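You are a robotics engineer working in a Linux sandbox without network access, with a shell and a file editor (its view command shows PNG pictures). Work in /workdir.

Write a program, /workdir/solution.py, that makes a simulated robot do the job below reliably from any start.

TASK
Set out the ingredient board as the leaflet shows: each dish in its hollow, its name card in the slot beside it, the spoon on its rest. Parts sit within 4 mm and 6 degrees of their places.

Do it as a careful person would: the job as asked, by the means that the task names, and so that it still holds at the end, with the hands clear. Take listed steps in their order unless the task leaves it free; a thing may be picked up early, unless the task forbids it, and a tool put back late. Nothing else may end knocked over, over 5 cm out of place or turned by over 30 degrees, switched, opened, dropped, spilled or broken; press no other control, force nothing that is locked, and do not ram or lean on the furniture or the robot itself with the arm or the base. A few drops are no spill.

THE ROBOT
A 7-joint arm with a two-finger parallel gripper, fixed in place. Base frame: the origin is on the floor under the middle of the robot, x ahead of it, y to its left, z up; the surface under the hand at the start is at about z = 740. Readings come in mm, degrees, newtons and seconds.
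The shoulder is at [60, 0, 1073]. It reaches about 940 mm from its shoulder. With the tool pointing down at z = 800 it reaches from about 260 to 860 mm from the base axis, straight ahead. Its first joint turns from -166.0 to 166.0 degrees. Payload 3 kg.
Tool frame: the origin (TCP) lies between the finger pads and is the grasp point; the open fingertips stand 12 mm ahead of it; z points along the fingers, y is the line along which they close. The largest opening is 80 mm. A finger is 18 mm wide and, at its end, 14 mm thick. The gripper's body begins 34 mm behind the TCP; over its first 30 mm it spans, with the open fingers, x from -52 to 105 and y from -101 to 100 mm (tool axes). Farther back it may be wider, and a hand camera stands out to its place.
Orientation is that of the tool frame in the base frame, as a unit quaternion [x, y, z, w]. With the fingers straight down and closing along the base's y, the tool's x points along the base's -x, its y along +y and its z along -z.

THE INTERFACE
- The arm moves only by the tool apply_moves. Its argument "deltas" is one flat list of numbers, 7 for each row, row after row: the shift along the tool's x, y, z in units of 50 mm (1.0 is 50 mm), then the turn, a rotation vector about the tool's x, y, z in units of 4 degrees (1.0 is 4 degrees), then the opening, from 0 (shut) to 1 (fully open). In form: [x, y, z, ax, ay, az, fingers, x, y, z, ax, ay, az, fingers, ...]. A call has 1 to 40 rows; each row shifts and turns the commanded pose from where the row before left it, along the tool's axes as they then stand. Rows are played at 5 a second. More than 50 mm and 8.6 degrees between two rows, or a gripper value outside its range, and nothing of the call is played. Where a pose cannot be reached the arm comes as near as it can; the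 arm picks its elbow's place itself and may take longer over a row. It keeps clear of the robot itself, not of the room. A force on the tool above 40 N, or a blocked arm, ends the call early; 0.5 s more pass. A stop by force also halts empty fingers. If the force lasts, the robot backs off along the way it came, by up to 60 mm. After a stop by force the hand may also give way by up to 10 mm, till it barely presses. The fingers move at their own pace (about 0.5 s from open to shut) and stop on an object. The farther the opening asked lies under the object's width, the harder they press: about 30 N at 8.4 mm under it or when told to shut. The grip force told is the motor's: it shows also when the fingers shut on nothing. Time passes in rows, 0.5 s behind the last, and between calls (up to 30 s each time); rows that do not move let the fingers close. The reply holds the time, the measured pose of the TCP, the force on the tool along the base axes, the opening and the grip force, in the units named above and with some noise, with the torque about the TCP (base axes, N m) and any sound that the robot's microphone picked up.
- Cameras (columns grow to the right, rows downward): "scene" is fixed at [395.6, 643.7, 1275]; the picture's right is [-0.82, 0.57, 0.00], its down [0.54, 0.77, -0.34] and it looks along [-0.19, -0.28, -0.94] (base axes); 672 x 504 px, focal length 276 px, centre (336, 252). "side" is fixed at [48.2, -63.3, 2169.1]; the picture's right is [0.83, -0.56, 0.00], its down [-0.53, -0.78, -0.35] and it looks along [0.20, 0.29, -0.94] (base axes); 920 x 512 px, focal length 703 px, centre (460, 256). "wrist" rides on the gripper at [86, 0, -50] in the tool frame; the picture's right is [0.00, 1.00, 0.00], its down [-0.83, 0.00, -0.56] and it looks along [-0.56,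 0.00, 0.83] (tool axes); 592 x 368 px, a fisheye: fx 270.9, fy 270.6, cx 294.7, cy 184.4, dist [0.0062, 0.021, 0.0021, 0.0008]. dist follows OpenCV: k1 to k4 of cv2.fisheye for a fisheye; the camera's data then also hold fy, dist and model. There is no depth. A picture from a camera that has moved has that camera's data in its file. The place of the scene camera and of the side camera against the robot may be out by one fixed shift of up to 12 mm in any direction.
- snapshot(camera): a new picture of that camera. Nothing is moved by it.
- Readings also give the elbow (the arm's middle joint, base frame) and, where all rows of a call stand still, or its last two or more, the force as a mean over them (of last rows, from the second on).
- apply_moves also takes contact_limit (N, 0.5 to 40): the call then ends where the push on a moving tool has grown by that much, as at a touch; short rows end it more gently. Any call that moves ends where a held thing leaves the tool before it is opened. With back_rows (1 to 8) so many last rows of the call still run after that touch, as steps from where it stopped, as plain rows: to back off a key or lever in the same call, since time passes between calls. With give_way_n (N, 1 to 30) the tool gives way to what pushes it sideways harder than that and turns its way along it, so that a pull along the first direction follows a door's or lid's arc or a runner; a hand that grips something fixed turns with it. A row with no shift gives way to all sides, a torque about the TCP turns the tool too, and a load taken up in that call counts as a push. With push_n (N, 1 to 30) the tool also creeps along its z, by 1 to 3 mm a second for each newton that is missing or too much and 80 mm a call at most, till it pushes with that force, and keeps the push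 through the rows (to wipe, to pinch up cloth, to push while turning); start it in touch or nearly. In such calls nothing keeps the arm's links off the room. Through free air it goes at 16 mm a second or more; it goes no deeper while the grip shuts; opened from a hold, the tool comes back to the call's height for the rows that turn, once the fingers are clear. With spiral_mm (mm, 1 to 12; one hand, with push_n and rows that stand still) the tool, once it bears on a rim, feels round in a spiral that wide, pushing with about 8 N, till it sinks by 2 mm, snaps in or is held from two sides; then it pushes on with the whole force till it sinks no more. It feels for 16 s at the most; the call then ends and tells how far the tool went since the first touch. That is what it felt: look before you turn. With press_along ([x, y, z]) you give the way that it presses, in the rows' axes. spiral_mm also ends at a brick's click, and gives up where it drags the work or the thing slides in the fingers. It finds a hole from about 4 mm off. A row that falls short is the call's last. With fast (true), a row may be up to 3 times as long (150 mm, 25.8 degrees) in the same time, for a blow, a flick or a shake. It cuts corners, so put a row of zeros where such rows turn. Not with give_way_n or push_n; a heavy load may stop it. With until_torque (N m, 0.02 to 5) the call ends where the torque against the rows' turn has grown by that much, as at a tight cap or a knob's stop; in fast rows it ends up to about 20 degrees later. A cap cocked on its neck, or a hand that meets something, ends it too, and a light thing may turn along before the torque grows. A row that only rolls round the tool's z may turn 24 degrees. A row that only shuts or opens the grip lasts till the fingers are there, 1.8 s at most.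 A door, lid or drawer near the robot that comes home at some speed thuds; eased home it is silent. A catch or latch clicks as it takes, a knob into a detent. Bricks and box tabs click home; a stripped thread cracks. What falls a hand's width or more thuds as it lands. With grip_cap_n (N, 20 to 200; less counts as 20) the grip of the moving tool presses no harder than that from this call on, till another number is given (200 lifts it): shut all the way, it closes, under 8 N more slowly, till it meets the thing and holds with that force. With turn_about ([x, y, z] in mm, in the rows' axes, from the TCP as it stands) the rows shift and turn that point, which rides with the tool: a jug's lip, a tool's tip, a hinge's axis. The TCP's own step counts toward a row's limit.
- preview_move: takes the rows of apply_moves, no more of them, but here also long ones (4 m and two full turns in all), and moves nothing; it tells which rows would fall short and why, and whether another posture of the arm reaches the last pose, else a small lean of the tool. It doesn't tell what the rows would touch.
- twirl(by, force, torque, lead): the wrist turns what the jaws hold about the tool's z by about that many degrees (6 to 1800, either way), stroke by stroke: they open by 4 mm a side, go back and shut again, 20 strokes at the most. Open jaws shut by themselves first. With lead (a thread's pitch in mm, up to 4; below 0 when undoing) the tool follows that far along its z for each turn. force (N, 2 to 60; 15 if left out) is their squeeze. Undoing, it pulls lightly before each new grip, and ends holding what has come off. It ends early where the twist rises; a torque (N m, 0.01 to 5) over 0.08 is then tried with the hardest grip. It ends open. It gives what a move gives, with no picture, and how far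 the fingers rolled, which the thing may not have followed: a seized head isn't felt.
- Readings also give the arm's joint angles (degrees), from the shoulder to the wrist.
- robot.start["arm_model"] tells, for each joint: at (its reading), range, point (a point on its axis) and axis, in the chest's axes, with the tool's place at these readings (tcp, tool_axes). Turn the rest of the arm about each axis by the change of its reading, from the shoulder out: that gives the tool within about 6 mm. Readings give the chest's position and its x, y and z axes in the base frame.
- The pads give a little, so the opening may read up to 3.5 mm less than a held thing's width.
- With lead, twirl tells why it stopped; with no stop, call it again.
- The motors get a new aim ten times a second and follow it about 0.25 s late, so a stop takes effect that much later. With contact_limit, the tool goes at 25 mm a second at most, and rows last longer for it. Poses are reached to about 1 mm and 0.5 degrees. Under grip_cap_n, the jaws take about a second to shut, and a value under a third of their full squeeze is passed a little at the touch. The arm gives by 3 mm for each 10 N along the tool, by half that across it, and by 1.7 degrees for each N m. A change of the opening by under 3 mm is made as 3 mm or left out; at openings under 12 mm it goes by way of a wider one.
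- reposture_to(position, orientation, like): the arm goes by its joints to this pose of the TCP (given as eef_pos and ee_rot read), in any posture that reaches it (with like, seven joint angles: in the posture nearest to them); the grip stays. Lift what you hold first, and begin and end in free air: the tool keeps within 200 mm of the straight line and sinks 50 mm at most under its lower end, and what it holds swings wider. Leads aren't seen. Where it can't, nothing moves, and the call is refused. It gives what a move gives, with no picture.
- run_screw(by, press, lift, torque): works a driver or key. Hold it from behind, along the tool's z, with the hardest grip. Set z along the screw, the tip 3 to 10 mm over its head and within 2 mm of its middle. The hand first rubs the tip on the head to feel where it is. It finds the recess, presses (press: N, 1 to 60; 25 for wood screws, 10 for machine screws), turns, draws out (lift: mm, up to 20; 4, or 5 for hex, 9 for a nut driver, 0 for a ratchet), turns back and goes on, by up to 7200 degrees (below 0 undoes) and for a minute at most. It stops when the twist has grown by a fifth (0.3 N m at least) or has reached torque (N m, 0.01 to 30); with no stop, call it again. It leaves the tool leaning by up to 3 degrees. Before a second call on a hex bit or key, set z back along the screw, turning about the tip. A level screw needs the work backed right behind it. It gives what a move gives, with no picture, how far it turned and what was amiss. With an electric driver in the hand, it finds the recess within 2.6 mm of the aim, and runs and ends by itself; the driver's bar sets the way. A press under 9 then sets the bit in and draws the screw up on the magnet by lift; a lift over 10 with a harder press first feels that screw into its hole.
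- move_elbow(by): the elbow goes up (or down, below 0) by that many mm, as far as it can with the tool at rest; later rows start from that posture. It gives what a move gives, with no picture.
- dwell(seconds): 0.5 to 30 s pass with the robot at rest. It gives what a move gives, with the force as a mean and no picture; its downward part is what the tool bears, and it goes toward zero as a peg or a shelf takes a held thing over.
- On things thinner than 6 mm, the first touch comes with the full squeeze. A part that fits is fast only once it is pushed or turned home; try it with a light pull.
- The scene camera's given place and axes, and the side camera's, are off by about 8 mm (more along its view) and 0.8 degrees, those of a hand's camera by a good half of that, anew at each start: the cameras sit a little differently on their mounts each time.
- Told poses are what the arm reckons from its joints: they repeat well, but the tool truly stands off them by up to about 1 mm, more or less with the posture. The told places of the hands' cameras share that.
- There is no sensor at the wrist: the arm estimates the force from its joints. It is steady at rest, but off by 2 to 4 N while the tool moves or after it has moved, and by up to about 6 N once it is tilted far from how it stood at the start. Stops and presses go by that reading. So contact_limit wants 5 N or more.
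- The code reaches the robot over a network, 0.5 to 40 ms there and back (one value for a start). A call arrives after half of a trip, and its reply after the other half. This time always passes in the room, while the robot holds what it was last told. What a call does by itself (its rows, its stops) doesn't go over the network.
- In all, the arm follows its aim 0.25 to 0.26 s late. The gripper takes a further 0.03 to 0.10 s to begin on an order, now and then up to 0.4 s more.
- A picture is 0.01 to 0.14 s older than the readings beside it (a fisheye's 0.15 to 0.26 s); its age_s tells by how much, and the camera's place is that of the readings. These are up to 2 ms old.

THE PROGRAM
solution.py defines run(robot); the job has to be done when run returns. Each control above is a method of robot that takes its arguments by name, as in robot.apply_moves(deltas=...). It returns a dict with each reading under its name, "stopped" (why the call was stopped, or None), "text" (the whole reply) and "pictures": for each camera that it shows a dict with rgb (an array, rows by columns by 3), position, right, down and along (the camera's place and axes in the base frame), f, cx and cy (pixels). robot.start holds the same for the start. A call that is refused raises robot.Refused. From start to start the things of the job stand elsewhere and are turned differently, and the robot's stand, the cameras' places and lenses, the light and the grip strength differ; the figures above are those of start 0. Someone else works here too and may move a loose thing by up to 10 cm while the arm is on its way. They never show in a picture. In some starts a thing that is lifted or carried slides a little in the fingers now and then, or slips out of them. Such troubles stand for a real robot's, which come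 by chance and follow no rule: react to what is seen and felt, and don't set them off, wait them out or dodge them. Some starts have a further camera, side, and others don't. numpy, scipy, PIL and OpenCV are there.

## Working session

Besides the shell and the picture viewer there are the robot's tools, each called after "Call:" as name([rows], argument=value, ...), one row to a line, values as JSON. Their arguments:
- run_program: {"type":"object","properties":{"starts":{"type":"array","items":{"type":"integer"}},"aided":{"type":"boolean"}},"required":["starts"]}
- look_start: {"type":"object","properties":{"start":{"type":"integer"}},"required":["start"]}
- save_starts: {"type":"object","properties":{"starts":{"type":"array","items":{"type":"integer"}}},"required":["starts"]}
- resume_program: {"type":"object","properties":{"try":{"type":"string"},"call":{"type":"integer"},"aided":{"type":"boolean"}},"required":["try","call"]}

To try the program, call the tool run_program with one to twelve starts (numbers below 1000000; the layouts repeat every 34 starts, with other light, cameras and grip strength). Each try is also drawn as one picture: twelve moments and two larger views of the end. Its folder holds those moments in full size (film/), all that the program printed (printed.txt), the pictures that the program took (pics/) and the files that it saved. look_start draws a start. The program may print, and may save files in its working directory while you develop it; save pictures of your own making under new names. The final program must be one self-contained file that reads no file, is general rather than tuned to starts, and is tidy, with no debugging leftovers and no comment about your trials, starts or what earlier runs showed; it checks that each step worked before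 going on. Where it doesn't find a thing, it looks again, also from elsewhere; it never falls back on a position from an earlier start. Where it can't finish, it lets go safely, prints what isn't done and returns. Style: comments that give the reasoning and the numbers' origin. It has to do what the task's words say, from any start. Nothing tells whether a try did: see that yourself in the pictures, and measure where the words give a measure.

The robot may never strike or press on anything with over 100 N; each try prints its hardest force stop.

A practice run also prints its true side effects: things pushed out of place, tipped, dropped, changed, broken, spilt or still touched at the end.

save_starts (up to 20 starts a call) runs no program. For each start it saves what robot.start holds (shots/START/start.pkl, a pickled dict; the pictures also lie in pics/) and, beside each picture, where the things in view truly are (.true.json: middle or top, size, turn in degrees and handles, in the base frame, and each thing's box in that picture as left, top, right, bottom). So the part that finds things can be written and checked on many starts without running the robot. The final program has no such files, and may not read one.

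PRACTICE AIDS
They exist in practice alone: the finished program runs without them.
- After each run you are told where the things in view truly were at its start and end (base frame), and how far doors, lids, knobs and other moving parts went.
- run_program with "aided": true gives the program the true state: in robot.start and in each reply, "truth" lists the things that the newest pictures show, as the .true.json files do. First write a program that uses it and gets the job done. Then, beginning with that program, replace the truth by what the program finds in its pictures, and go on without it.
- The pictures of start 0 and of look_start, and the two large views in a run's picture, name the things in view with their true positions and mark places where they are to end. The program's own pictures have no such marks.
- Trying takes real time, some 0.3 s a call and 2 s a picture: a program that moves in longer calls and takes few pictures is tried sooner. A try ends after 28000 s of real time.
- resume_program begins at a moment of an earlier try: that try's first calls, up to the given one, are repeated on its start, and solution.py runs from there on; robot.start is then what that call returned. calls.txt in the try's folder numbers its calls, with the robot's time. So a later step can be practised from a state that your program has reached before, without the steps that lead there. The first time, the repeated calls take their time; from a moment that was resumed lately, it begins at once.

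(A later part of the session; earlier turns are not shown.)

```bash
cd /workdir && cat src/p4a_board.py src/p4b_outline.py
```

```text
# ---------------------------------------------------------------------------------------------
# Seeing the board and the leaflet
# ---------------------------------------------------------------------------------------------

def rough_board(views):
    """The board to within some 15 mm and 5 degrees, but for a half turn: the red-brown oblong."""
    step = 10.0
    frame = upright([450.0, 0.0, BOARD_Z])
    evidence = 0.0
    for view in views:
        rgb, seen = view.plan(frame, 700, 1100, step, cv2.GaussianBlur(view.rgb, (0, 0), 1.0))
        hue = hues(rgb)
        # About 0.28 on the board and near 0 on the yellower trays, the table and the arm. Dark
        # cupboards are as red as the board, so what is very dark is left out.
        redness = hue[..., 0] - 0.5 * hue[..., 1]
        lit = rgb.max(-1) > 50
        evidence = evidence + seen * np.where(lit, np.clip((redness - 0.13) / 0.08, -0.4, 1), -0.2)
    evidence = np.asarray(evidence / len(views), np.float32)
    grid = plan_grid(320, 320, step)
    best = (-np.inf, None)
    for yaw in range(0, 180, 3):
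        outside = (np.abs(grid @ turn(UP * yaw))[..., :2] - BOARD_HALF).max(-1)
        kernel = np.clip(-outside / step, -1, 1) * (outside < 40)
        score = cv2.filter2D(evidence, -1, (kernel / (kernel > 0).sum()).astype(np.float32),
                             borderType=cv2.BORDER_CONSTANT)
        if score.max() > best[0]:
            best = (score.max(), upright(frame.point(plan_point(score.shape, peak(score), step)), yaw))
    return best[1]


def darkness(red, size):
    """How much darker than its surroundings a mark narrower than size pixels is, from 0 to 1."""
    around = ndimage.uniform_filter(ndimage.grey_closing(ndimage.gaussian_filter(red, 1), size), 5)
    return 1.0 - red / np.maximum(around, 1.0)


def match_slots(view, rough):
    """The board's pose near a rough one by its pattern of slots, which also tells its front."""
    step = 2.0
    rgb, seen = view.plan(rough, 340, 290, step)
    dark = darkness(rgb[..., 0], (7, 1)) * ndimage.binary_erosion(seen, iterations=4)
    bars = ndimage.uniform_filter(dark, (2, 22))
    # A bar counts only if it ends: long dark edges do not. The spread allows for the scale being
    # a few percent out before the camera is calibrated.
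    bars -= 0.5 * (np.roll(bars, 26, 1) + np.roll(bars, -26, 1))
    bars = ndimage.gaussian_filter(ndimage.maximum_filter(np.clip(bars, 0, 0.3), 5), 1.5)
    shifts = plan_grid(100, 100, step)
    best = (-np.inf, None)
    for yaw in np.concatenate([np.arange(-10, 10.1), np.arange(170, 190.1)]):
        score = 0.0
        for x, y in SLOTS.values():
            place = (shifts + turn(UP * yaw) @ [x, y, 0.0]) / step
            score = score + ndimage.map_coordinates(
                bars, [place[..., 1] + bars.shape[0] // 2, place[..., 0] + bars.shape[1] // 2], order=1)
        if score.max() > best[0]:
            best = (score.max(), rough @ upright(shifts[peak(score)], yaw))
    return best[1]


def slot_frame(board, name):
    return board @ upright([*SLOTS[name], 0.0])


def slot_ends(view, slot, search):
    """The pixels of the two ends of an empty slot within search mm of a frame, or None."""
    step = 0.25
    rgb, seen = view.plan(slot, SLOT_LENGTH / 2 + search + 4, search + 7, step)
    dark = darkness(rgb[..., 0], (41, 1))
    bar = ndimage.uniform_filter(dark, (14, 192), mode="constant")
    mid, reach = np.array(dark.shape) // 2, int(search / step)
    window = bar[mid[0] - reach:mid[0] + reach + 1, mid[1] - reach:mid[1] + reach + 1]
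    row, col = mid - reach + peak(window)
    if window.max() < 0.25 or not seen[row - 20:row + 21, col - 108:col + 109].all():
        return None
    across = []                  # the dark line's middle in the slot's left and right half
    for start in (col - 84, col):
        profile = dark[row - 20:row + 21, start:start + 84].mean(1)
        weight = np.clip(profile - profile.min() - 0.35 * np.ptp(profile), 0, None)
        across.append(row - 20 + np.average(np.arange(41), weights=weight + 1e-9))
    along = dark[row - 6:row + 7].mean(0)
    half = np.median(along[col - 80:col + 80]) / 2
    ends = []
    for way in (-1, 1):
        k = col + 70 * way
        while 0 < k < len(along) - 1 and along[k] > half:
            k += way
        ends.append(k - way * (half - along[k]) / max(along[k - way] - along[k], 1e-3))
    if abs((ends[1] - ends[0]) * step - SLOT_LENGTH) > 3.5:
        return None
    slope = (across[1] - across[0]) / 84
    return view.project(slot.point([plan_point(dark.shape, (np.mean(across) + slope * (k - col), k), step)
                                    for k in ends]))


def slot_as_seen(view, slot):
    """A slot's frame, shifted by the millimetre or so that this view shows it off, or None."""
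    found = slot_ends(view, slot, 3.0)
    if found is None:
        return None
    fit = least_squares(lambda x: (view.project(slot.nudged([x[0], x[1], 0, 0, 0, x[2]]).point(SLOT_ENDS))
                                   - found).ravel(), np.zeros(3)).x
    return slot.nudged([fit[0], fit[1], 0, 0, 0, 0]) if np.abs(fit).max() < 2.8 else None


def pad_tips(opening):
    return (np.array(PAD_TIP) + [0, opening / 2, 0]) * [[1, -1, 1], [1, 1, 1]]


def pad_tips_as_seen(views):
    """Where the pads' tips show, in the tool's axes. In several views they stay put while the room
    behind them moves; in a single one only their y is sure, where black meets the white finger."""
    view, steps = views[0], np.arange(-4, 4.01, 0.1)
    shade = np.median([np.sqrt(view.rgb.mean(-1)) for view in views], 0).astype(np.float32)
    found = pad_tips(view.opening)
    for k, tip in enumerate(pad_tips(view.opening)):
        outward = np.array([0.0, np.sign(tip[1]), 0.0])
        for across, along in ((outward, UP), (UP, outward)):
            points = tip + steps[:, None, None] * across - np.linspace(3, 6, 7)[:, None] * along
            profile = view.sample(view.tool.point(points), shade)[0].mean(1)
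            found[k] += across * steps[np.argmax(ndimage.gaussian_filter1d(profile, 4, order=1))]
    return found


def centred(tool, view):
    """A tool pose that allows for the jaws meeting up to 1 mm beside the TCP, as this view shows."""
    beside = np.clip(pad_tips_as_seen([view])[:, 1].mean(), -1.3, 1.3)
    return tool.shifted(-beside * tool.R[:, 1])


def fit_board(views, board, mount=None, names=NAMES, searches=(12, 5, 3)):
    """Fit the board, and the hand camera's mount error unless it is given, to the slots seen.

    The arm's own errors of about 1 mm would pass for errors of the mount, so the last round also
    ties the camera to the fingers. Returns the board, the mount error and how many sightings of
    slots agree with the two.
    """
    calibrate = mount is None
    mount = np.zeros(6) if calibrate else mount
    agreeing = 0
    for search in searches:
        sightings = [(view, name, slot_ends(view.mount(mount), slot_frame(board, name), search))
                     for view in views for name in names]
        sightings = [s for s in sightings if s[2] is not None]
        if len(sightings) < 2:
            return board, mount, 0
        first, weight = views[0], 10.0 * (calibrate and search == searches[-1])
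        pads = first.project(first.tool.point(pad_tips_as_seen(views)))

        def unpack(x):
            return board.nudged([x[0], x[1], 0, 0, 0, x[2]]), mount + x[3:] * calibrate

        def misses(x):
            pose, error = unpack(x)
            pixels = [view.project(slot_frame(pose, name).point(SLOT_ENDS), view.told.nudged(error)) - found
                      for view, name, found in sightings]
            # Weak pulls, scaled to 0.2 px of picture noise, keep what the views leave open near the
            # told values: 6 mm and 0.5 degrees in the mount.
            fingers = first.project(first.tool.point(pad_tips(first.opening)), first.told.nudged(error)) - pads
            return np.concatenate([np.ravel(pixels), weight * fingers.ravel(),
                                   error * np.repeat([0.03, 0.4], 3), 1e-3 * x])

        fit = least_squares(misses, np.zeros(9), loss="soft_l1", f_scale=0.5)
        board, mount = unpack(fit.x)
        agreeing = int((np.abs(fit.fun[:4 * len(sightings)]).reshape(-1, 4).max(1) < 1.5).sum())
    for view in views:
        view.mount(mount)
    return board, mount, agreeing


def leaflet_frame(foot, yaw):
    """The sheet's frame: x along its foot from the left, y up the sheet, z toward the reader."""
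    return upright(at_height(foot, TRAY_Z), yaw) @ Pose(np.zeros(3), turn([90 - LEAFLET_LEAN, 0, 0]))


def find_leaflet(view, table):
    """The leaflet's frame behind the board, by its dark pictures on white paper, or None."""
    inside, outside = [], []
    for left, right, bottom, top in LEAFLET_PANELS:
        for t in np.linspace(0.1, 0.9, 5):
            x, y = left + t * (right - left), bottom + t * (top - bottom)
            for edge, out in (((x, bottom), (0, -1)), ((x, top), (0, 1)),
                              ((left, y), (-1, 0)), ((right, y), (1, 0))):
                inside.append([*(np.array(edge) - 4.0 * np.array(out)), 0.0])
                outside.append([*(np.array(edge) + 4.0 * np.array(out)), 0.0])
    pairs = np.array([inside, outside])
    shade = np.log(cv2.GaussianBlur(view.rgb[..., 2], (0, 0), 1.0) + 8.0)

    def contrast(feet, yaw):
        points = leaflet_frame(np.zeros(3), table.yaw + yaw).point(pairs)
        values, seen = view.sample(points + (table.point(feet) * [1, 1, 0])[:, None, None], shade)
        return (np.clip(values[:, 1] - values[:, 0], -0.3, 0.8) * seen.all(1)).mean(-1)

    best, around = (-np.inf, None, None), (np.array([-210.0, 260.0, 0.0]), 0.0)
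    for half_x, half_y, step, yaws in ((160, 130, 7.0, np.arange(-24, 25, 2.0)),
                                       (8, 8, 1.0, np.arange(-2, 2.1, 0.5))):
        feet = plan_grid(half_x, half_y, step).reshape(-1, 3) + around[0]
        for yaw in yaws + around[1]:
            score = contrast(feet, yaw)
            if score.max() > best[0]:
                best = (score.max(), feet[score.argmax()], yaw)
        around = best[1:]
    return leaflet_frame(table.point(best[1]), table.yaw + best[2]) if best[0] > 0.35 else None



# ---------------------------------------------------------------------------------------------
# Seeing the loose things: a rough place from a plan view, then a fit of the outline
# ---------------------------------------------------------------------------------------------

def likeness(hue, first, second, tolerance):
    """1 for a hue on the line between two hues, falling off over the tolerance beside it."""
    first, way = np.array(first, np.float32), np.subtract(second, first, dtype=np.float32)
    along = np.clip((hue - first) @ way / max(way @ way, 1e-9), 0, 1)
    apart = np.linalg.norm(hue - first - along[..., None] * way, axis=-1)
    return (1.0 / (1.0 + (apart / tolerance) ** 4)).astype(np.float32)


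def merged_plan(views, images, frame, half, step):
    """The mean of the views' images, laid onto a frame's xy plane; 0 where no view sees it."""
    plans = [view.plan(frame, *half, step, image) for view, image in zip(views, images)]
    count = sum(seen.astype(np.float32) for _, seen in plans)
    return sum(values * seen for values, seen in plans) / np.maximum(count, 1)


def matched(plan, inside, outside):
    """The plan's mean under one mask less its mean under another, at each place."""
    kernel = inside / inside.sum() - outside / max(outside.sum(), 1)
    return cv2.filter2D(plan, -1, kernel.astype(np.float32), borderType=cv2.BORDER_CONSTANT)


def best_places(scores, yaws, frame, step, count):
    """The highest peaks of score plans, one plan for each yaw, as poses at least 25 mm apart."""
    scores = np.asarray(scores)
    score, which = scores.max(0), scores.argmax(0)
    peaks = np.argwhere((score == ndimage.maximum_filter(score, int(50 / step))) & (score > 0))
    peaks = sorted(map(tuple, peaks), key=lambda index: -score[index])[:count]
    return [frame @ upright(plan_point(score.shape, index, step), yaws[which[index]]) for index in peaks]


def dark_line(profiles):
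    """How clearly a dark line 3 mm wide lies at each place along brightness profiles."""
    smooth = ndimage.gaussian_filter1d(profiles, 0.6 / PROFILE_STEP, axis=1)
    side = int(3.0 / PROFILE_STEP)
    depth = np.minimum(np.roll(smooth, side, 1), np.roll(smooth, -side, 1)) - smooth
    return np.tanh(np.maximum(depth - 0.03, 0) / 0.45)


def colour_edge(profiles):
    """How clearly a colour ends, going outward, at each place along profiles of its likeness."""
    return np.maximum(-ndimage.gaussian_filter1d(profiles, 0.8 / PROFILE_STEP, axis=1, order=1), -0.03) * 8.0


@dataclass
class Sighting:
    pose: Pose
    support: float               # the mean clearness of the outline where it is in view, 0 to 1
    share: float                 # of the outline that is in view


def fit_outline(thing, views, pose, spread, pivot=None, hidden=0.0):
    """Move a pose till the thing's outline lies best on what the views show.

    spread is how far the pose may be out: three shifts and three turns in the axes of pivot, which
    is the thing's own frame if left out. The outline's lowest part, up to hidden, is not used.
    Profiles are read across the outline once a round, and many small moves are scored on them.
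    """
    pivot, spread = pivot or pose, np.asarray(spread, float)
    start, move, random = pivot.inverse() @ pose, np.zeros(6), np.random.default_rng(0)
    images = [thing.image(view) for view in views]
    places = np.arange(-18, 18.01, PROFILE_STEP)
    for scales in ((1.0, 1.0, 0.5, 0.25), (0.25, 0.12, 0.06), (0.06, 0.03, 0.015)):
        frame = pivot.nudged(move)
        pose, clearness, levers, total = frame @ start, [], [], 0
        for view, image in zip(views, images):
            points, along, outward = thing.outline(pose.local(view.pose.p))
            used = points[:, 2] >= hidden
            points, along, outward = pose.point(points[used]), along[used] @ pose.R.T, outward[used] @ pose.R.T
            across = np.cross(along, points - view.pose.p)
            across *= (np.where((across * outward).sum(1) < 0, -1, 1) / np.linalg.norm(across, axis=1))[:, None]
            profiles, seen = view.sample(points[:, None] + places[:, None] * across[:, None], image)
            seen = ndimage.minimum_filter1d(seen, int(5 / PROFILE_STEP), axis=1)
            kept = seen[:, len(places) // 2]
            clearness.append((thing.edge(profiles) * seen)[kept])
            levers.append(np.hstack([across @ frame.R, np.radians(np.cross(points - frame.p, across) @ frame.R)])[kept])
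            total += len(points)
        clearness, levers = np.concatenate(clearness), np.concatenate(levers)
        if len(levers) < 6:
            return Sighting(pose, 0.0, 0.0)
        change, rows = np.zeros(6), np.arange(len(levers))
        for scale in scales:
            trials = change + np.vstack([np.zeros(6), random.normal(size=(700, 6)) * spread * scale])
            index = np.clip(trials @ levers.T, -15, 15) / PROFILE_STEP + len(places) // 2
            low, part = index.astype(int), index % 1
            support = (clearness[rows, low] * (1 - part) + clearness[rows, low + 1] * part).mean(1)
            best = np.argmax(support - 0.006 * (((move + trials) / np.maximum(spread, 1e-9)) ** 2).sum(1))
            change = trials[best]
        move = move + change
    pose = pivot.nudged(move) @ start
    # Made square again, since rounding errors would treble with each fit that starts from the last.
    return Sighting(Pose(pose.p, turn(rotvec_of(pose.R))), float(support[best]), len(levers) / total)
```

```bash
cd /workdir && cat src/p5_things.py
```

```text
# ---------------------------------------------------------------------------------------------
# The things to be set out. Each has its frame in the middle of its foot, with z up.
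# ---------------------------------------------------------------------------------------------

def box_gap(points, low, high):
    """The distance of points from a box; below 0 inside it."""
    beyond = np.maximum(np.asarray(low) - points, points - np.asarray(high))
    return np.linalg.norm(np.maximum(beyond, 0), axis=-1) + np.minimum(beyond.max(-1), 0)


def rolled(pose, angle, pivot):
    """A pose rolled about its own x, through a point this high over its foot."""
    return pose @ Pose(UP * pivot, turn([angle, 0, 0])) @ upright(-UP * pivot)


class Dish:
    """Pinched by its rim, one finger inside: the large ones are wider than the gripper opens."""
    approach, release, drop, headroom = 24.0, 16.0, 0.0, 20.0
    least_support, seated_support, hidden = 0.3, 0.3, 0.0
    standing, fallen, seated = (4, 4, 1, 0, 0, 0), (6, 6, 8, 15, 15, 0), (3, 3, 0.7, 1.2, 1.2, 0)

    def __init__(self, name):
        self.name, self.label, self.size, self.pose = name, f"{name} dish", SIZES[name], None
        self.height = self.pivot = self.size.height

    def place(self, board):
        return board @ upright([*HOLLOWS[self.name], -HOLLOW_DEPTH])

    def gap(self, points):
        q = self.pose.local(points)
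        flat = np.stack([np.hypot(q[..., 0], q[..., 1]), q[..., 2]], -1)
        return box_gap(flat, (-np.inf, -np.inf), (self.size.radius, self.size.height))

    def holds(self):
        """(cost, the tool in the thing's frame). The TCP is 6 mm under the rim: 3 mm deeper the
        inner finger would meet the food."""
        pinch = np.array([self.size.radius - 3.0, 0.0, self.size.height - 6.0])
        return [(0.15 * abs(pitch), Pose(pinch, leaning(pointing_down(side, pitch), level(180), LEANS[self.name])))
                for side in (90, -90) for pitch in (0, 15, -15, 30)]

    def stances(self, pose, picking):
        """(cost, pose) for the poses that are as good as this one."""
        return [(0.0, pose @ upright(np.zeros(3), yaw)) for yaw in range(0, 360, 10)]

    def guesses(self, pose, spread):
        """The poses from which to fit the outline."""
        return [pose]

    def held(self, view, hold):
        """A slide along the fingers is felt on setting down, and the hollow centres the dish."""
        return hold

    edge = staticmethod(dark_line)

    def image(self, view):
        return view.shade

    def outline(self, camera):
        """Points on the outline as a camera at this place sees it, its direction and its outside."""
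        outward = np.array([level(angle) for angle in range(0, 360, 5)])
        return outward * self.size.line_radius + UP * self.size.line_height, np.cross(UP, outward), outward

    def colour_miss(self, views, pose):
        """How far the hue in the middle of a dish at this pose is from that of its food."""
        disc = plan_grid(30, 30, 3).reshape(-1, 3)
        disc = disc[np.linalg.norm(disc, axis=1) < 0.45 * self.size.radius] + UP * self.size.height / 2
        samples = np.concatenate([rgb[seen] for rgb, seen in (view.sample(pose.point(disc)) for view in views)])
        if len(samples) < 15:
            return np.inf
        return float(np.linalg.norm(hues(samples.mean(0)) - views[0].board_hue - FOOD_HUES[self.name]))

    def candidates(self, views, area, half):
        """Poses where there is food of this colour, in pieces, with a dark ring round it."""
        step, size = 2.5, self.size
        radius = np.linalg.norm(plan_grid(70, 70, step), axis=-1)
        middle, apart = radius < 0.5 * size.radius, np.abs(radius - size.line_radius)
        dark = [np.minimum(cv2.morphologyEx(view.shade, cv2.MORPH_BLACKHAT, np.ones((9, 9))), 0.6) for view in views]
        rim, food = (area.shifted(UP * height) for height in (size.line_height, size.height / 2))
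        ring = matched(merged_plan(views, dark, rim, half, step), apart < 2, (apart > 3.5) & (apart < 6.5))
        pieces = matched(merged_plan(views, dark, food, half, step), middle, 0 * middle)
        rgb = np.stack([matched(merged_plan(views, [view.rgb[..., k] for view in views], food, half, step),
                                middle, 0 * middle) for k in range(3)], -1)
        colour = likeness(hues(np.maximum(rgb, 0)) - views[0].board_hue, *[FOOD_HUES[self.name]] * 2, 0.13)
        return best_places([colour * (np.maximum(ring, 0) + 0.3 * np.minimum(pieces, 0.12))], [0], area, step, 3)


class Card:
    """Held by its faces. The hand may pitch in the card's plane to reach far."""
    approach, release, drop, headroom = 18.0, 7.8, 5.0, 45.0
    loose = 4.3                  # an opening that frees the card but lets it lean by only 1.5 degrees
    pitches = (0, 10, -10, 20, -20, 30, 40, 48)
    least_support, seated_support, hidden, height, pivot = 0.25, 0.42, 13.0, CARD[2], 10.0
    standing, fallen, seated = (3, 4, 0, 0, 0, 3), (6, 6, 8, 15, 15, 15), (1.5, 1.5, 1, 4, 1, 1)

    def __init__(self, name):
        self.name, self.label, self.pose = name, f"{name} card", None

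    def place(self, board):
        return slot_frame(board, self.name).shifted(-UP * SLOT_DEPTH)

    def outward(self, board):
        """The direction across its slot that leads away from its dish."""
        return board.R[:, 1] * np.sign(SLOTS[self.name][1] - HOLLOWS[self.name][1])

    def gap(self, points):
        return box_gap(self.pose.local(points), (-CARD[0] / 2, -CARD[1] / 2, 0), (CARD[0] / 2, CARD[1] / 2, CARD[2]))

    def holds(self):
        """With the TCP 5 mm under the top the whole pads bear. A hold higher up or off the middle
        leaves more room beside the dish and the leaflet."""
        return [(0.15 * abs(pitch) + 1.0 * (5 - depth) + 0.5 * abs(x),
                 Pose(np.array([x, 0.0, CARD[2] - depth]), pointing_down(0, pitch)))
                for depth in (5, 2, -1) for x in (0, 13, -13) for pitch in self.pitches]

    def stances(self, pose, picking):
        """A slot leaves a card 8 degrees of play. Let go at over 3.5, it would not stand upright."""
        rolls = (0, 2.5, -2.5, 5, -5) if picking else (0, 1.5, -1.5)
        return [((3.0 if picking else 6.0) * abs(roll), rolled(pose @ upright(np.zeros(3), yaw), roll, SLOT_DEPTH - 3 if picking else 2))
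                for yaw in (0, 180) for roll in rolls]

    def guesses(self, pose, spread):
        """A leaning card shows other edges than an upright one, so a fit is begun from each."""
        return [rolled(pose, roll, SLOT_DEPTH / 2) for roll in ((0, -7, 7) if spread[3] else (0,))]

    edge = staticmethod(colour_edge)

    def image(self, view):
        if self.name in CARD_HUES:
            return likeness(view.hue, *CARD_HUES[self.name])
        # The black card: its top is grey and its faces are dark, both against lit wood.
        around = cv2.blur(cv2.dilate(cv2.blur(view.shade, (7, 7)), np.ones((25, 25))), (25, 25))
        grey = np.clip(-view.hue.sum(-1), -0.3, 0.5)
        black = np.clip((np.minimum(around - view.shade, 1.2) + 0.9 * grey - 0.55) / 0.4, 0, 1)
        return black * likeness(view.hue, (-0.28, -0.2), (-0.05, 0.1), 0.28)

    def outline(self, camera):
        """The card's edges that lie between a face turned to the camera and one turned away."""
        half, axes = np.array(CARD) / 2 + [0, CARD_BLUR, 0], np.eye(3)
        camera, rows = camera - UP * half[2], []
        for k, (i, j) in enumerate(((1, 2), (0, 2), (0, 1))):
            for a, b in ((1, 1), (1, -1), (-1, 1), (-1, -1)):
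                if (a * camera[i] > half[i]) != (b * camera[j] > half[j]):
                    outward = a * axes[i] + b * axes[j]
                    # The short edges count thrice: seen edge-on, they alone fix where the card ends.
                    for t in np.linspace(-0.9, 0.9, 12) if k != 1 else (-0.2, 0.0, 0.2):
                        rows.append(((outward + t * axes[k] + UP) * half, axes[k], outward))
        return np.array(rows).transpose(1, 0, 2)

    def colour_miss(self, views, pose):
        return 0.0                   # the outline is already that of its colour

    def candidates(self, views, area, half):
        """Upright poses, square to the table, whose upper part has the card's colour."""
        step = 2.0
        x, y = np.abs(plan_grid(40, 40, step)[..., :2]).transpose(2, 0, 1)
        plan = merged_plan(views, [self.image(view) for view in views], area.shifted(UP * (CARD[2] - 3)), half, step)
        score = matched(plan, (x < 22) & (y < 3), (x > 27) & (x < 36) & (y < 6))
        return best_places([score], [0], area, step, 4)

    def end_shift(self, view, pose):
        """How far along its x the held card's near end lies from that of this pose, or None.

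        The camera sees the card edge-on. Going down its near edge, the first change of colour is
        its corner. From nearly overhead that edge is too narrow, and the top's end serves.
        """
        camera = pose.local(view.pose.p)
        near, away = np.sign(camera[0]), abs(camera[0]) - CARD[0] / 2
        shifts = np.arange(-7, 16, 0.1)
        if away * CARD[2] / (camera[2] - CARD[2]) > 8:
            line = [[near * CARD[0] / 2, 0, -s * camera[2] / (away - min(s, away / 2))] for s in shifts]
        else:
            line = [[near * (CARD[0] / 2 + s), 0, CARD[2] - 0.5] for s in shifts]
        points = np.array(line)[:, None] + [[0, y, 0] for y in (-0.6, -0.2, 0.2, 0.6)]
        # On square roots the grain is the same for all colours: under 0.6, and a corner over 1.
        profile = view.sample(pose.point(points), np.sqrt(view.rgb))[0].mean(1)
        change = 10 * np.linalg.norm(ndimage.gaussian_filter1d(profile, 4, axis=0, order=1), axis=1)
        corners = shifts[(change > 0.7) & (change == ndimage.maximum_filter1d(change, 5)) & (shifts > -5)]
        return near * corners[0] if len(corners) else None


class Spoon:
    """Held across its handle, between the two forks that it lies in."""
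    approach, release, drop, headroom = 26.0, 16.0, 0.0, 25.0
    least_support, seated_support, hidden, height, pivot = 0.3, 0.4, -np.inf, SPOON_THICK, 0.0
    standing, fallen, seated = (3, 3, 1, 0, 0, 4), (4, 4, 6, 0, 5, 5), (3, 2, 1, 0, 1.5, 2)

    def __init__(self):
        self.name, self.label, self.pose = "spoon", "spoon", None

    def place(self, board):
        return board @ upright([*REST, REST_RISE])

    def gap(self, points):
        half = SPOON_BOWL[2]
        return box_gap(self.pose.local(points), (-SPOON_HALF, -half, -10), (SPOON_HALF, half, SPOON_THICK + 2))

    def holds(self):
        """The fingers' lowest corners reach 4.5 mm under the handle, and stay 2.5 over the tray."""
        return [(0.15 * abs(pitch), Pose(np.array([-3.0, 0.0, fingertip_drop(pitch) - 4.5]), pointing_down(side, pitch)))
                for side in (0, 180) for pitch in (0, 10, -10, 20, -20, 30)]

    def stances(self, pose, picking):
        return [(0.0, pose)]

    def guesses(self, pose, spread):
        return [pose, pose @ upright(np.zeros(3), 180)]

    def held(self, view, hold):
        """The hold as a view of the held spoon shows it."""
        seen = fit_outline(self, [view], view.tool @ hold.inverse(), (3, 0, 3, 0, 3, 0), view.tool, self.hidden)
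        return seen.pose.inverse() @ view.tool if seen.support > 0.55 else hold

    edge = staticmethod(colour_edge)

    def image(self, view):
        return likeness(view.hue, *SPOON_HUES)

    def outline(self, camera):
        middle, length, width = SPOON_BOWL
        rows = [([x, side * SPOON_HANDLE / 2, SPOON_THICK / 2], level(0), level(90 * side))
                for x in np.linspace(-60, 24, 18) for side in (-1, 1)]
        rows += [([-SPOON_HALF, y, SPOON_THICK / 2], level(90), level(180)) for y in (-1.5, 0, 1.5)]
        for angle in range(-150, 151, 10):
            outward = level(angle) / [length, width, 1]
            rows.append((level(angle) * [length, width, 0] + [middle, 0, SPOON_THICK], np.cross(UP, outward), outward))
        return np.array(rows, float).transpose(1, 0, 2)

    def colour_miss(self, views, pose):
        return 0.0

    def candidates(self, views, area, half):
        step, yaws = 2.0, np.arange(0, 360, 6)
        plan = merged_plan(views, [self.image(view) for view in views], area.shifted(UP * 11), half, step)
        scores = []
        for yaw in yaws:
            x, y = (plan_grid(72, 72, step) @ turn(UP * yaw))[..., :2].transpose(2, 0, 1)
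            beyond = np.minimum(np.maximum(np.abs(x) - SPOON_HALF, np.abs(y) - SPOON_HANDLE / 2),
                                (np.hypot((x - SPOON_BOWL[0]) / SPOON_BOWL[1], y / SPOON_BOWL[2]) - 1) * SPOON_BOWL[2])
            scores.append(matched(plan, beyond < 0, (beyond > 3) & (beyond < 9)))
        return best_places(scores, yaws, area.shifted(UP * SPOON_RISE), step, 3)


def fingertip_drop(pitch):
    return FINGER_TIP * np.cos(np.radians(pitch)) + 9.0 * abs(np.sin(np.radians(pitch)))


# ---------------------------------------------------------------------------------------------
# Choosing how to hold a thing
# ---------------------------------------------------------------------------------------------

def box_points(low, high, spacing):
    axes = [np.linspace(a, b, int(np.ceil((b - a) / spacing)) + 1) for a, b in zip(low, high)]
    return np.stack(np.meshgrid(*axes), -1).reshape(-1, 3)


# The hand's underside and upper rim and the hand camera's housing, in the tool's axes. All that
# stands on the table is widest at its foot or open to above, so a hand that is clear at the end of
# a straight descent is clear all the way.
HAND = np.concatenate([box_points((-52, -101, -34), (32, 101, -34), 10),
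                       box_points((-52, -101, -126), (32, 101, -126), 45),
                       box_points((60, -25, -75), (105, 25, -30), 13)])


def finger_points(opening):
    return np.array([[x, side * (opening / 2 + y), z] for side in (-1, 1) for x in (-9, 0, 9)
                     for y, z in ((0, 12), (7, 12), (14, 12), (14, 3), (14, -2), (14.3, -6), (18.3, -10.6), (21.2, -15), (27, -24))])


class Planner:
    """Weighs tool poses by the arm's reach and by the room that the hand has."""

    def __init__(self, things):
        self.things, self.leaflet = things, None

    def leaflet_gap(self, tool):
        if self.leaflet is None:
            return np.inf
        points = tool.point(np.concatenate([HAND, finger_points(16.0)]))
        return box_gap(self.leaflet.local(points), (0, 0, -100), (*LEAFLET, 0)).min()

    def clearance(self, tool, thing, opening):
        hand = tool.point(HAND)
        points = np.concatenate([hand, tool.point(finger_points(opening))])
        gaps = [self.leaflet_gap(tool), hand[:, 2].min() - (BOARD_Z + 16)]  # the spoon rest is that high
        gaps += [other.gap(points).min() for other in self.things if other is not thing
                 and other.pose is not None and np.linalg.norm(other.pose.p - tool.p) < 230]
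        return min(gaps)

    def cost(self, tool, thing, opening):
        reach, roll = spare_reach(tool), spare_roll(tool)
        if reach < 1.5 or roll < 8:
            return np.inf
        gap = self.clearance(tool, thing, opening)
        cramped = max(0.0, 330 - np.linalg.norm((tool.p - WRIST_BACK * tool.R[:, 2] - SHOULDER)[:2]))
        return (max(0.0, 20 - reach) ** 2 / 15 + max(0.0, 50 - roll) ** 2 / 150 + cramped / 15
                + max(0.0, 14 - gap) ** 2 / 10 + 8 * max(0.0, 3 - gap))

    def stance(self, thing, pose, hold, picking, heading):
        """Of the poses as good as this one, the best for a hold, and its cost. Turning the hand
        far from its present heading counts a little."""
        options = []
        for cost, stance in thing.stances(pose if picking else pose.shifted(UP * thing.drop), picking):
            tool = stance @ hold
            cost += self.cost(tool, thing, thing.approach if picking else thing.release)
            options.append((stance, cost + 0.01 * abs(attitude(tool)[0] - heading)))
        return min(options, key=lambda option: option[1])

    def press(self, card, top, heading):
        """The tool's pose for pressing the shut fingertips on a card's top edge, given as a frame."""
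        options = []
        for x, yaw, pitch in product((0, 14, -14), (0, 180), card.pitches):
            tool = top @ Pose(np.array([x, 0.0, fingertip_drop(pitch)]), pointing_down(yaw, pitch))
            options.append((0.15 * abs(pitch) + 0.2 * abs(x) + self.cost(tool, card, 0.0)
                            + 0.01 * abs(attitude(tool)[0] - heading), tool))
        return min(options, key=lambda option: option[0])[1]

    def grip(self, thing, place, heading):
        """The tool's pose for taking a thing in such a way that it can also be set in its place."""
        options = []
        for cost, hold in thing.holds():
            stance, picking = self.stance(thing, thing.pose, hold, True, heading)
            _, placing = self.stance(thing, place, hold, False, attitude(stance @ hold)[0])
            options.append((cost + picking + placing, stance @ hold, hold))
        cost, tool, hold = min(options, key=lambda option: option[0])
        if not np.isfinite(cost):
            raise Trouble("it is out of reach")
        return tool, hold
```

```bash
cd /workdir && cat src/p6_job.py; cat dev/spy.py; cat dev/e23.py
```

```text
# ---------------------------------------------------------------------------------------------
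# The job
# ---------------------------------------------------------------------------------------------

# Stands for the hand, as (x, y, z, yaw, pitch) in the table's frame: the board's, with y away from
# the robot. Near and far, turned and pitched, the first ones show up each error of the mount.
OVER_BOARD = (0, 0, 1000, 0, 34)
ROUND_BOARD = ((0, 0, 950, 0, 0), (-100, 60, 885, 0, 15), (0, 0, 980, 70, 20), (0, 0, 980, -70, 20),
               (100, 60, 885, 0, 15))
FACING_LEAFLET = (0, 100, 990, 0, -15)
OVER_TRAYS = ((370, 60, 985, 0, 34), (340, -110, 960, 0, 12), (-340, -110, 960, 0, 12), (-370, 60, 985, 0, 34))
ROUND_SPOT = ((0, 30, 960, 0, 25), (-90, -40, 930, -35, 10), (90, -40, 930, 35, 10))

CARD_ASIDE = 14.0                # a carried card waits this far beside its slot, so as not to hide it
# Where to try a card that meets the slot's edge, along and across it: it has 1.1 and 0.7 mm of play.
SLOT_TRIES = ((0, 0), (0, 0), (1.4, 0), (-1.4, 0), (0, 0.9), (0, -0.9), (1.4, 0.9), (-1.4, -0.9),
              (1.4, -0.9), (-1.4, 0.9), (2.8, 0), (-2.8, 0))


class Job:
    def __init__(self, robot):
        self.arm = Arm(robot)
        self.first_views = [View(picture, self.arm.tool if camera == "wrist" else None)
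                            for camera, picture in robot.start["pictures"].items()]
        self.dishes, self.cards = [Dish(name) for name in NAMES], [Card(name) for name in NAMES]
        self.spoon = Spoon()
        self.things = self.dishes + self.cards + [self.spoon]
        self.planner = Planner(self.things)
        self.board, self.done = None, []
        self.taken_at, self.board_lost = None, False

    def work(self):
        self.find_board()
        self.planner.leaflet = find_leaflet(self.look_from(*FACING_LEAFLET), self.table)
        self.survey(self.things, [self.look_from(*stand) for stand in OVER_TRAYS])

        # Low before tall and far before near, so that less is in the hand's way.
        def low_and_far(thing):
            return thing.height, -np.linalg.norm(thing.place(self.board).p - SHOULDER)

        order = sorted(self.dishes, key=low_and_far) + sorted(self.cards, key=low_and_far) + [self.spoon]
        for _ in range(2):
            for thing in order:
                if thing not in self.done:
                    self.set_out(thing)
            self.review()
            if len(self.done) == len(self.things):
                break

    # ---- Moving and looking

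    @property
    def table(self):
        away = self.board.R[:, 1] @ level(bearing(self.board.p)) > 0
        return self.board @ upright(np.zeros(3), 0 if away else 180)

    def travel(self, goal, step=45.0, within=5.0):
        """Up to the goal's height, or to that of the empty hand's travel, and then across."""
        self.arm.rise(min(goal.p[2], TRAVEL_Z))
        self.arm.go(goal, step, within)

    def look_at(self, tool):
        """A view from this pose, drawn back as far as the reach and the leaflet ask."""
        tool = within_reach(tool)
        while self.planner.leaflet_gap(tool) < 15:
            tool = tool.shifted(-5 * self.table.R[:, 1])
        self.travel(tool, within=40.0)   # a view carries its true pose, so falling short does no harm
        return self.arm.look()

    def look_from(self, x, y, z, yaw, pitch):
        table = self.table
        return self.look_at(Pose(at_height(table.point([x, y, 0]), z), pointing_down(table.yaw + 90 + yaw, pitch)))

    def look_aslant(self, card, tool):
        """A view from 60 mm beside a card, on the robot's side if the arm folds that far. Edge-on,
        the card's ends hardly show."""
        side = level(card.yaw + 90)
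        inward = -60 * side * np.sign(side @ level(bearing(card.p)))
        cramped = ARM_STRETCH - spare_reach(tool.shifted(inward)) < ARM_FOLDED
        return self.look_at(tool.shifted(-inward if cramped else inward))

    # ---- Finding the board

    def find_board(self):
        """Find the board by its empty slots. The first time, calibrate the hand camera on them."""
        empty = [card.name for card in self.cards if card not in self.done]
        known, self.board_lost = self.board, False
        self.arm.opening = FULL_OPENING
        self.board = known or rough_board(self.first_views)
        for _ in range(3):
            views = [self.look_from(*OVER_BOARD)]
            self.board = match_slots(views[0], self.board)
            views += [self.look_from(*stand) for stand in ROUND_BOARD]
            board, mount, agreeing = fit_board(views, self.board, known and self.arm.mount, empty)
            if agreeing >= max(2 * len(empty), 3):
                break
            self.board = known or rough_board(views)
        else:
            raise Trouble("the board's slots were not found")
        if known is None:
            rgb, seen = views[0].plan(board, 200, 150, 4)
            self.arm.mount, self.arm.board_hue = mount, np.median(hues(rgb[seen]), 0)
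        for thing in self.done:
            thing.pose = thing.place(board)
        self.board = board

    def board_is_there(self, view):
        """Whether a view shows an empty slot, or a dish that was set out, where it should be."""
        near = sorted((dish for dish in self.dishes if dish in self.done),
                      key=lambda dish: np.linalg.norm(dish.pose.p - view.tool.p))[:3]
        return (any(slot_ends(view, slot_frame(self.board, card.name), 3.0) is not None
                    for card in self.cards if card not in self.done)
                or any(self.sits_well(dish, self.sight(dish, [view], dish.pose, dish.standing)) for dish in near))

    # ---- Finding the things

    def sight(self, thing, views, guess, spread, least_support=None):
        """The thing as these views show it near a guess, or None if they do not."""
        seen = max((fit_outline(thing, views, pose, spread, pose.shifted(UP * thing.pivot), thing.hidden)
                    for pose in thing.guesses(guess, spread)), key=lambda seen: seen.support)
        sure = seen.support >= (least_support or thing.least_support) and seen.share > 0.15
        return seen if sure and thing.colour_miss(views, seen.pose) < 0.11 else None

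    def survey(self, wanted, views, middle=None, fallen=False):
        """Give poses to those of the wanted things that the views show: round a middle, or anywhere."""
        table = self.table
        area = upright(at_height(table.p if middle is None else middle, TRAY_Z), table.yaw)
        found = []
        for thing in wanted:
            thing.pose = None
            for guess in thing.candidates(views, area, (600, 260) if middle is None else (200, 200)):
                near = [view for view in views if np.linalg.norm((view.pose.p - guess.p)[:2]) < 330] or views
                if (np.abs(self.board.local(guess.p)[:2]) < BOARD_HALF).all():
                    guess = guess.shifted(UP * (BOARD_Z - TRAY_Z))
                seen = self.sight(thing, near, guess, thing.standing, FAINT)
                # A pose that is free to tilt always fits a little better, so it has to be much better.
                askew = fallen and self.sight(thing, near, guess, thing.fallen)
                if askew and (seen is None or askew.support > 1.3 * seen.support):
                    seen = askew
                if seen:
                    found.append((isinstance(thing, Card), -seen.support, len(found), thing, seen.pose))
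        # No two things share a place. Food can pass for a card, so the dishes choose first.
        for *_, thing, pose in sorted(found):
            centre = pose.point(UP * thing.height / 2)
            if thing.pose is None and all(other.pose is None or other.gap(centre) > 6 for other in self.things):
                thing.pose = pose

    def search(self, thing, last_seen):
        """Look for a thing from three sides round where it was, and then all over the table."""
        if last_seen is not None:
            x, y, _ = self.table.local(last_seen)
            views = [self.look_from(x + stand[0], y + stand[1], *stand[2:]) for stand in ROUND_SPOT]
            self.survey([thing], views, last_seen, fallen=True)
        if thing.pose is None:
            views = [self.look_from(*stand) for stand in (*OVER_TRAYS[:2], ROUND_BOARD[0], OVER_BOARD, *OVER_TRAYS[2:])]
            self.survey([thing], views, fallen=True)
        if thing.pose is None:
            raise Trouble("it is nowhere to be seen")

    def see_again(self, thing, views):
        """Refine a thing's pose on close views, of which the last has to show it."""
        before, seen = thing.pose, self.sight(thing, views[-1:], thing.pose, thing.standing)
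        if seen is None:
            thing.pose = None
            raise Trouble("it is not where it was")
        thing.pose = (self.sight(thing, views, seen.pose, thing.standing) or seen).pose
        if abs(wrap(thing.pose.yaw - before.yaw)) > 90:
            raise Trouble("it lies the other way round")

    # ---- One thing from its tray to its place

    def set_out(self, thing):
        last_seen = None
        for _ in range(5):
            try:
                if self.board_lost:
                    self.find_board()
                if thing.pose is None:
                    self.search(thing, last_seen)
                last_seen = thing.pose.p
                hold = self.take(thing)
                last_seen = None
                self.put(thing, hold)
                last_seen = thing.pose.p
                self.inspect(thing)
                self.done.append(thing)
                return
            except Trouble as trouble:
                print(f"{thing.label}: {trouble}")
                if last_seen is None:
                    last_seen = self.arm.tool.p
                self.let_go(thing)

    def take(self, thing):
        """Grip a thing and lift it. Returns the tool's pose in the thing's frame."""
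        arm = self.arm
        grip, hold = self.planner.grip(thing, thing.place(self.board), attitude(arm.aim)[0])
        stance = thing.pose.inverse() @ grip
        arm.opening = thing.approach
        hover = Pose(at_height(grip.p, TRAVEL_Z), grip.R)
        views = [self.look_aslant(thing.pose, hover) if isinstance(thing, Card) else self.look_at(hover)]
        self.see_again(thing, views)

        # The last look is from as close as is safe, since someone may move the thing meanwhile.
        axis = thing.pose.R[:, 2]
        near = (thing.pose @ stance).shifted(axis * 30)
        arm.go(Pose(at_height(near.p, max(near.p[2], RIMS_Z + 30)), near.R))
        if near.p[2] < arm.aim.p[2] - 2:
            arm.go(near)
        views.append(arm.look())
        self.see_again(thing, views)
        grip = centred(thing.pose @ stance, views[-1])
        arm.go(grip.shifted(axis * 25), 10.0)
        if arm.feel(grip):
            short = (arm.tool.p - grip.p) @ axis + 1.0
            if short > 7:
                raise Trouble("a finger met something on the way down")
            arm.go(grip.shifted(axis * short))
            hold = hold.shifted(UP * short)
        arm.set_opening(0)
        if not 1.0 < arm.width < 10.0:
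            thing.pose = None
            raise Trouble(f"the fingers shut to {arm.width} mm, which is not its thickness")
        self.taken_at = arm.aim
        arm.rise(RIMS_Z + thing.headroom + hold.p[2], 15.0)
        return hold

    def carry(self, thing, goal, hold, aside=0.0):
        """Bring a held thing over a goal for the tool, just clear of the rims, and look."""
        height = RIMS_Z + thing.headroom + hold.p[2]
        self.arm.rise(height, 15.0)
        self.arm.go(within_reach(Pose(at_height(goal.p + aside, height), goal.R), 1.0), 30.0)
        view = self.arm.look()
        if not self.arm.holding:
            raise Trouble("it slipped out of the fingers")
        return view

    def put(self, thing, hold):
        """Set the held thing in its place, let go and rise."""
        arm, place = self.arm, thing.place(self.board)
        stance, _ = self.planner.stance(thing, place, hold, False, attitude(arm.aim)[0])
        aside = thing.outward(self.board) * CARD_ASIDE if isinstance(thing, Card) else 0.0
        view = self.carry(thing, stance @ hold, hold, aside)
        # What is held hides part of the board, so a second look is taken from nearer its middle.
        if not self.board_is_there(view):
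            inward = 40 * level(angle_of(self.board.p - place.p))
            self.board_lost = not self.board_is_there(self.carry(thing, stance @ hold, hold, inward))
            if self.board_lost:
                raise Trouble("the board is not where it was")
            view = self.carry(thing, stance @ hold, hold, aside)
        if isinstance(thing, Card):
            self.insert(thing, stance, hold, view)
        else:
            hold = thing.held(view, hold)
            arm.go((stance @ hold).shifted(UP * (LONGEST_SLIDE + HOLLOW_DEPTH)), 20.0)
            arm.feel((stance @ hold).shifted(-UP * 4), 3.0)
        if not arm.holding:
            raise Trouble("it slipped out of the fingers")
        if isinstance(thing, Card):
            arm.set_opening(thing.loose)     # opening pads flick a card, so it first settles between them
        arm.set_opening(thing.release)
        thing.pose = place
        arm.rise(TRAVEL_Z)

    def insert(self, card, stance, hold, view):
        """Lower the held card half way into its slot; let go there, it drops in upright."""
        arm, slot = self.arm, slot_frame(self.board, card.name)
        outward = card.outward(self.board)
        for count, (along, across) in enumerate(SLOT_TRIES):
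            if count:
                view = self.carry(card, stance @ hold, hold, outward * CARD_ASIDE)
            shift = card.end_shift(view, view.tool @ hold.inverse())
            # The grip is good to 2 mm. More means a slide, and so may a miss at the first try.
            if shift is None or abs(shift) > 2.2 or count == 1:
                self.grip_afresh(card, (stance @ hold).shifted(UP * (SLOT_DEPTH - card.drop) + outward * 5.5))
                view = self.carry(card, stance @ hold, hold, outward * CARD_ASIDE)
                shift = card.end_shift(view, view.tool @ hold.inverse()) or 0.0
            hold = hold.shifted(np.array([-shift, 0.0, 0.0]))
            aim = (slot_as_seen(view, slot) or slot).point([along, across, 0.0])
            goal = centred(stance @ hold, view).shifted(aim - slot.p)
            arm.go(goal.shifted(UP * 40), 20.0)
            arm.go(goal.shifted(UP * 11), 15.0)
            if not arm.feel(goal, 1.5) or arm.tool.p[2] < goal.p[2] + 2:
                return
        raise Trouble("it does not go into its slot")

    def grip_afresh(self, card, standing):
        """Stand the held card on the board between loose fingers, and grip it as was planned."""
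        arm = self.arm
        arm.go(standing.shifted(UP * (LONGEST_SLIDE + 3)), 20.0)
        if not arm.feel(standing.shifted(-UP * 5), 2.0):
            raise Trouble("it did not come to stand on the board")
        arm.set_opening(card.release)
        arm.go(standing, 4.0)
        arm.set_opening(0)

    def let_go(self, thing):
        """After a trouble: put a thing that is still held back where it was, and rise."""
        arm = self.arm
        if arm.opening == 0:
            arm.look()
            if arm.holding and thing.pose is not None:
                self.travel(Pose(at_height(self.taken_at.p, TRAVEL_Z), self.taken_at.R), 30.0)
                arm.go(self.taken_at.shifted(UP * (LONGEST_SLIDE + 15)), 20.0)
                arm.feel(self.taken_at.shifted(-UP * 4), 3.0)
            else:
                thing.pose = None
            arm.set_opening(thing.release)
        arm.rise(TRAVEL_Z)

    def withdraw(self):
        """Set down whatever is still held, just where the hand is, and lift the hand clear."""
        arm = self.arm
        arm.aim = arm.tool
        if arm.holding:
            arm.feel(Pose(at_height(arm.aim.p, TABLE_Z + FINGER_TIP), arm.aim.R))
            arm.set_opening(Dish.release)
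        arm.rise(TRAVEL_Z)

    # ---- Checking

    def sits_well(self, thing, seen):
        """Within 3.3 mm and 4.2 degrees: what the task allows, less what the measure may be out.
        Height is the least sure measure, and whatever rides on an edge is 8 mm or more too high. A
        card that is low enough is in its slot, which holds it to 1.3 mm."""
        if seen is None:
            return False
        off = thing.place(self.board).inverse() @ seen.pose
        middle = UP * thing.height / 2
        miss = off.point(middle) - middle
        askew = 0.0 if isinstance(thing, Dish) else abs(wrap(off.yaw))
        leeway = 4.5 if isinstance(thing, Card) else 3.3
        return np.linalg.norm(miss[:2]) < leeway and abs(miss[2]) < 5.0 and max(off.tilt, askew) < 4.2

    def inspect(self, thing):
        """Make sure, from over its place, that a thing sits well. A leaning card is set upright."""
        place = thing.place(self.board)
        for drags_left in (4, 3, 2, 1, 0):
            self.arm.opening = 40.0
            over = self.arm.aim
            views = [self.look_at(over)]
            if isinstance(thing, Card):
                views.append(self.look_aslant(place, over))
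            seen = self.sight(thing, views, place, thing.seated, thing.seated_support)
            thing.pose = seen and seen.pose
            if self.sits_well(thing, seen):
                return
            if not (isinstance(thing, Card) and seen and drags_left):
                break
            self.straighten(thing)
        self.board_lost = not any(map(self.board_is_there, views))
        raise Trouble("it does not sit well in its place")

    def straighten(self, card):
        """Drag a leaning card upright by its top edge: beside its dish there is no room to grip it.

        The foot of a leaning card lies at the slot's other wall, so the top is dragged to that wall.
        """
        arm, place = self.arm, card.place(self.board)
        lean = card.pose.R[:, 2] @ place.R[:, 1]
        back = -np.sign(lean) * place.R[:, 1]
        off = SLOT_PLAY + (CARD[2] - SLOT_DEPTH) * np.clip(abs(lean), 0.08, 0.14)
        # One finger's tip bears on the card, and the other keeps away from the dish.
        top = place.shifted(UP * CARD[2] - off * back + 4 * card.outward(self.board))
        press = self.planner.press(card, top, attitude(arm.aim)[0])
        arm.opening = 0.0
        self.travel(within_reach(Pose(at_height(press.p, TRAVEL_Z), press.R), 1.0))
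        arm.go(press.shifted(UP * (SLOT_DEPTH + 5)), 20.0)
        arm.feel(press.shifted(-UP * 6), 1.5)
        if abs(arm.tool.p[2] - press.p[2]) > 4:
            raise Trouble("it does not stand on the floor of its slot")
        arm.go(arm.tool.shifted(-UP * 1.0), 1.0)  # the arm's give makes this a push of 3 N
        arm.go(arm.aim.shifted(back * (off + SLOT_PLAY + 0.2)), 1.5)
        arm.rise(TRAVEL_Z)

    def review(self):
        """Look over the whole board once more, and closer at whatever seems amiss."""
        self.arm.opening = FULL_OPENING
        views = [self.look_from(x, y, 930, yaw, 15) for x, y, yaw in
                 ((-120, 90, 0), (-120, -70, -40), (120, -70, 40), (120, 90, 0))]
        for thing in list(self.done):
            place = thing.place(self.board)
            near = sorted(views, key=lambda view: np.linalg.norm(view.pose.p - place.p))[:3]
            if not self.sits_well(thing, self.sight(thing, near, place, thing.seated, thing.seated_support)):
                try:
                    grip, _ = self.planner.grip(thing, place, attitude(self.arm.aim)[0])
                    self.travel(within_reach(Pose(at_height(grip.p, TRAVEL_Z), grip.R), 1.0))
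                    self.inspect(thing)
                except Trouble as trouble:
                    print(f"{thing.label}: {trouble}")
                    self.done.remove(thing)
                    self.let_go(thing)


def run(robot):
    job = Job(robot)
    try:
        job.work()
    except (Trouble, robot.Refused) as trouble:
        print(f"Stopped: {trouble}")
        with suppress(Trouble, robot.Refused):
            job.withdraw()
    left = [thing.label for thing in job.things if thing not in job.done]
    print("Not in place: " + ", ".join(left) if left else "The board is set out.")


import pickle, json
def tname(t): return {'Dish':t.name+' portion dish','Card':t.name+' name card','Spoon':'pointing spoon'}[type(t).__name__]
class Spy:
    def __init__(s,robot):
        s.r=robot; s.start=robot.start; s.n=0; s.T={t['name']:t for t in robot.start.get('truth',[])}; s.stack=[]; s.thing=None; s.log=[]; s.Refused=robot.Refused; s.last=robot.start; s.notes=[]; s.job=None; s.inhand=None
    @property
    def tag(s): return '/'.join(s.stack)+(' '+s.thing.label if s.thing else '')
    def __getattr__(s,k):
        f=getattr(s.r,k)
        def g(**kw):
            r=f(**kw); s.n+=1
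            if 'eef_pos' in r: s.last=r
            tool=Pose(np.array(s.last['eef_pos']),Rotation.from_quat(s.last['ee_rot']).as_matrix())
            cur=tname(s.thing) if s.thing else None
            held=cur if s.job and s.job.arm.opening==0 and 'straighten' not in s.tag else None
            for t in r.get('truth',[]):
                o=s.T.get(t['name']); s.T[t['name']]=t
                if t['name']==held:
                    h=tool.local(t['centre'])
                    if s.inhand is not None and np.abs(h-s.inhand).max()>2.9: print('  ~~ slide',s.n,s.tag,(h-s.inhand).round().tolist(),'tilt',t['tilt'],'w',s.last['gripper_width'])
                    s.inhand=h
                elif o and (np.abs(np.subtract(o['centre'],t['centre'])).max()>(2.5 if t['name']!=cur else 6.5) or abs(o['tilt']-t['tilt'])>(1 if t['name']!=cur and (t['centre'][2]>767 or 'card' not in t['name']) else 8)):
                    if s.tag and not ('straighten' in s.tag and t['name']==cur): print('  !!',s.n,s.tag,'|',t['name'],o['centre'],o['yaw'],'->',t['centre'],t['yaw'],'tilt',t['tilt'])
            if not held: s.inhand=None
            if r.get('stopped') and 'as much as was asked' not in str(r['stopped']): print('  stop',s.n,s.tag,r['stopped'][:110])
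            s.log.append(dict(n=s.n,k=k,tag=s.tag,held=held,T={a:dict(b) for a,b in s.T.items()},seen=[t['name'] for t in r.get('truth',[])],**{a:s.last[a] for a in ('eef_pos','ee_rot','gripper_width','force','clock','stopped','text')}))
            return r
        return g
def traced(spy,name):
    f=getattr(Job,name)
    def g(self,*a,**kw):
        spy.job=self; spy.stack.append(name); was=spy.thing
        if name in('set_out','inspect'): spy.thing=a[0]
        if name in('grip_afresh','search') or name=='straighten' and len(spy.stack)>2 or name=='find_board' and spy.n or name=='inspect' and 'review' in spy.stack: print('  >>',spy.n,spy.tag)
        try:
            r=f(self,*a,**kw)
            if name=='find_board': spy.log[-1].update(mount=self.arm.mount,board=(self.board.p,self.board.R))
            if name=='survey':
                for t in a[0]:
                    q=spy.T.get(tname(t))
                    if t.pose is None: print('  survey missed',t.label)
                    elif q and np.linalg.norm(t.pose.point(UP*t.height/2)-q['centre'])>5: print('  survey off',t.label,(t.pose.point(UP*t.height/2)-q['centre']).round(1),round(t.pose.tilt),q['tilt'])
            return r
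        finally:
            spy.stack.pop(); spy.thing=was
            if spy.log: spy.log[-1].setdefault('poses',{}).update({t.label:(t.pose.p,t.pose.R) for t in self.things if t.pose is not None})
            if name=='set_out': pickle.dump(spy.log,open('log.pkl','wb'))
    setattr(Job,name,g)
plain_run=run
def run(robot):
    spy=Spy(robot)
    for n in ('find_board','survey','search','set_out','take','carry','put','insert','grip_afresh','let_go','inspect','straighten','review'): traced(spy,n)
    try: plain_run(spy)
    finally:
        pickle.dump(spy.log,open('log.pkl','wb')); print('calls',spy.n,'clock',spy.last['clock'])
from logs import *
# end errors against the board pose that the seated cards and the told board give
A=[]
for run in [r for a in sys.argv[1:] for r in runs(a)]:
    L=loadlog(run); B=[Pose(*e['board']) for e in L if 'board' in e][0]
    E=[e for e in L if e['tag']=='review']
    if not E: continue
    T=E[0]['T']; b=T['ingredient board']
    def f(x):
        P=B.nudged([x[0],x[1],0,0,0,x[2]]); r=[*((P.p-b['centre'])[:2]/0.35),wrap(P.yaw-b['yaw'])/0.3]
        for t in THINGS[7:14]:
            e,y,tl=err(t,T,P)
            if tl<3: r+=[e[0]/0.8,e[1]/0.5]
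        return r
    x=least_squares(f,np.zeros(3)).x; P=B.nudged([x[0],x[1],0,0,0,x[2]])
    D=np.array([err(t,T,P)[0][:2] for t in THINGS]); A.append(D); n=np.linalg.norm(D,axis=1)
    print(run,'board',x.round(1),'spoon',D[-1].round(1),'worst',THINGS[n.argmax()].label,D[n.argmax()].round(1),'tilts',[T[tname(t)]['tilt'] for t in THINGS if T[tname(t)]['tilt']>1])
A=np.array(A); print(A.mean(0)[[0,1,2,3,4,5,6,14]].T,A.std(0)[[0,1,2,3,4,5,6,14]].T)
```

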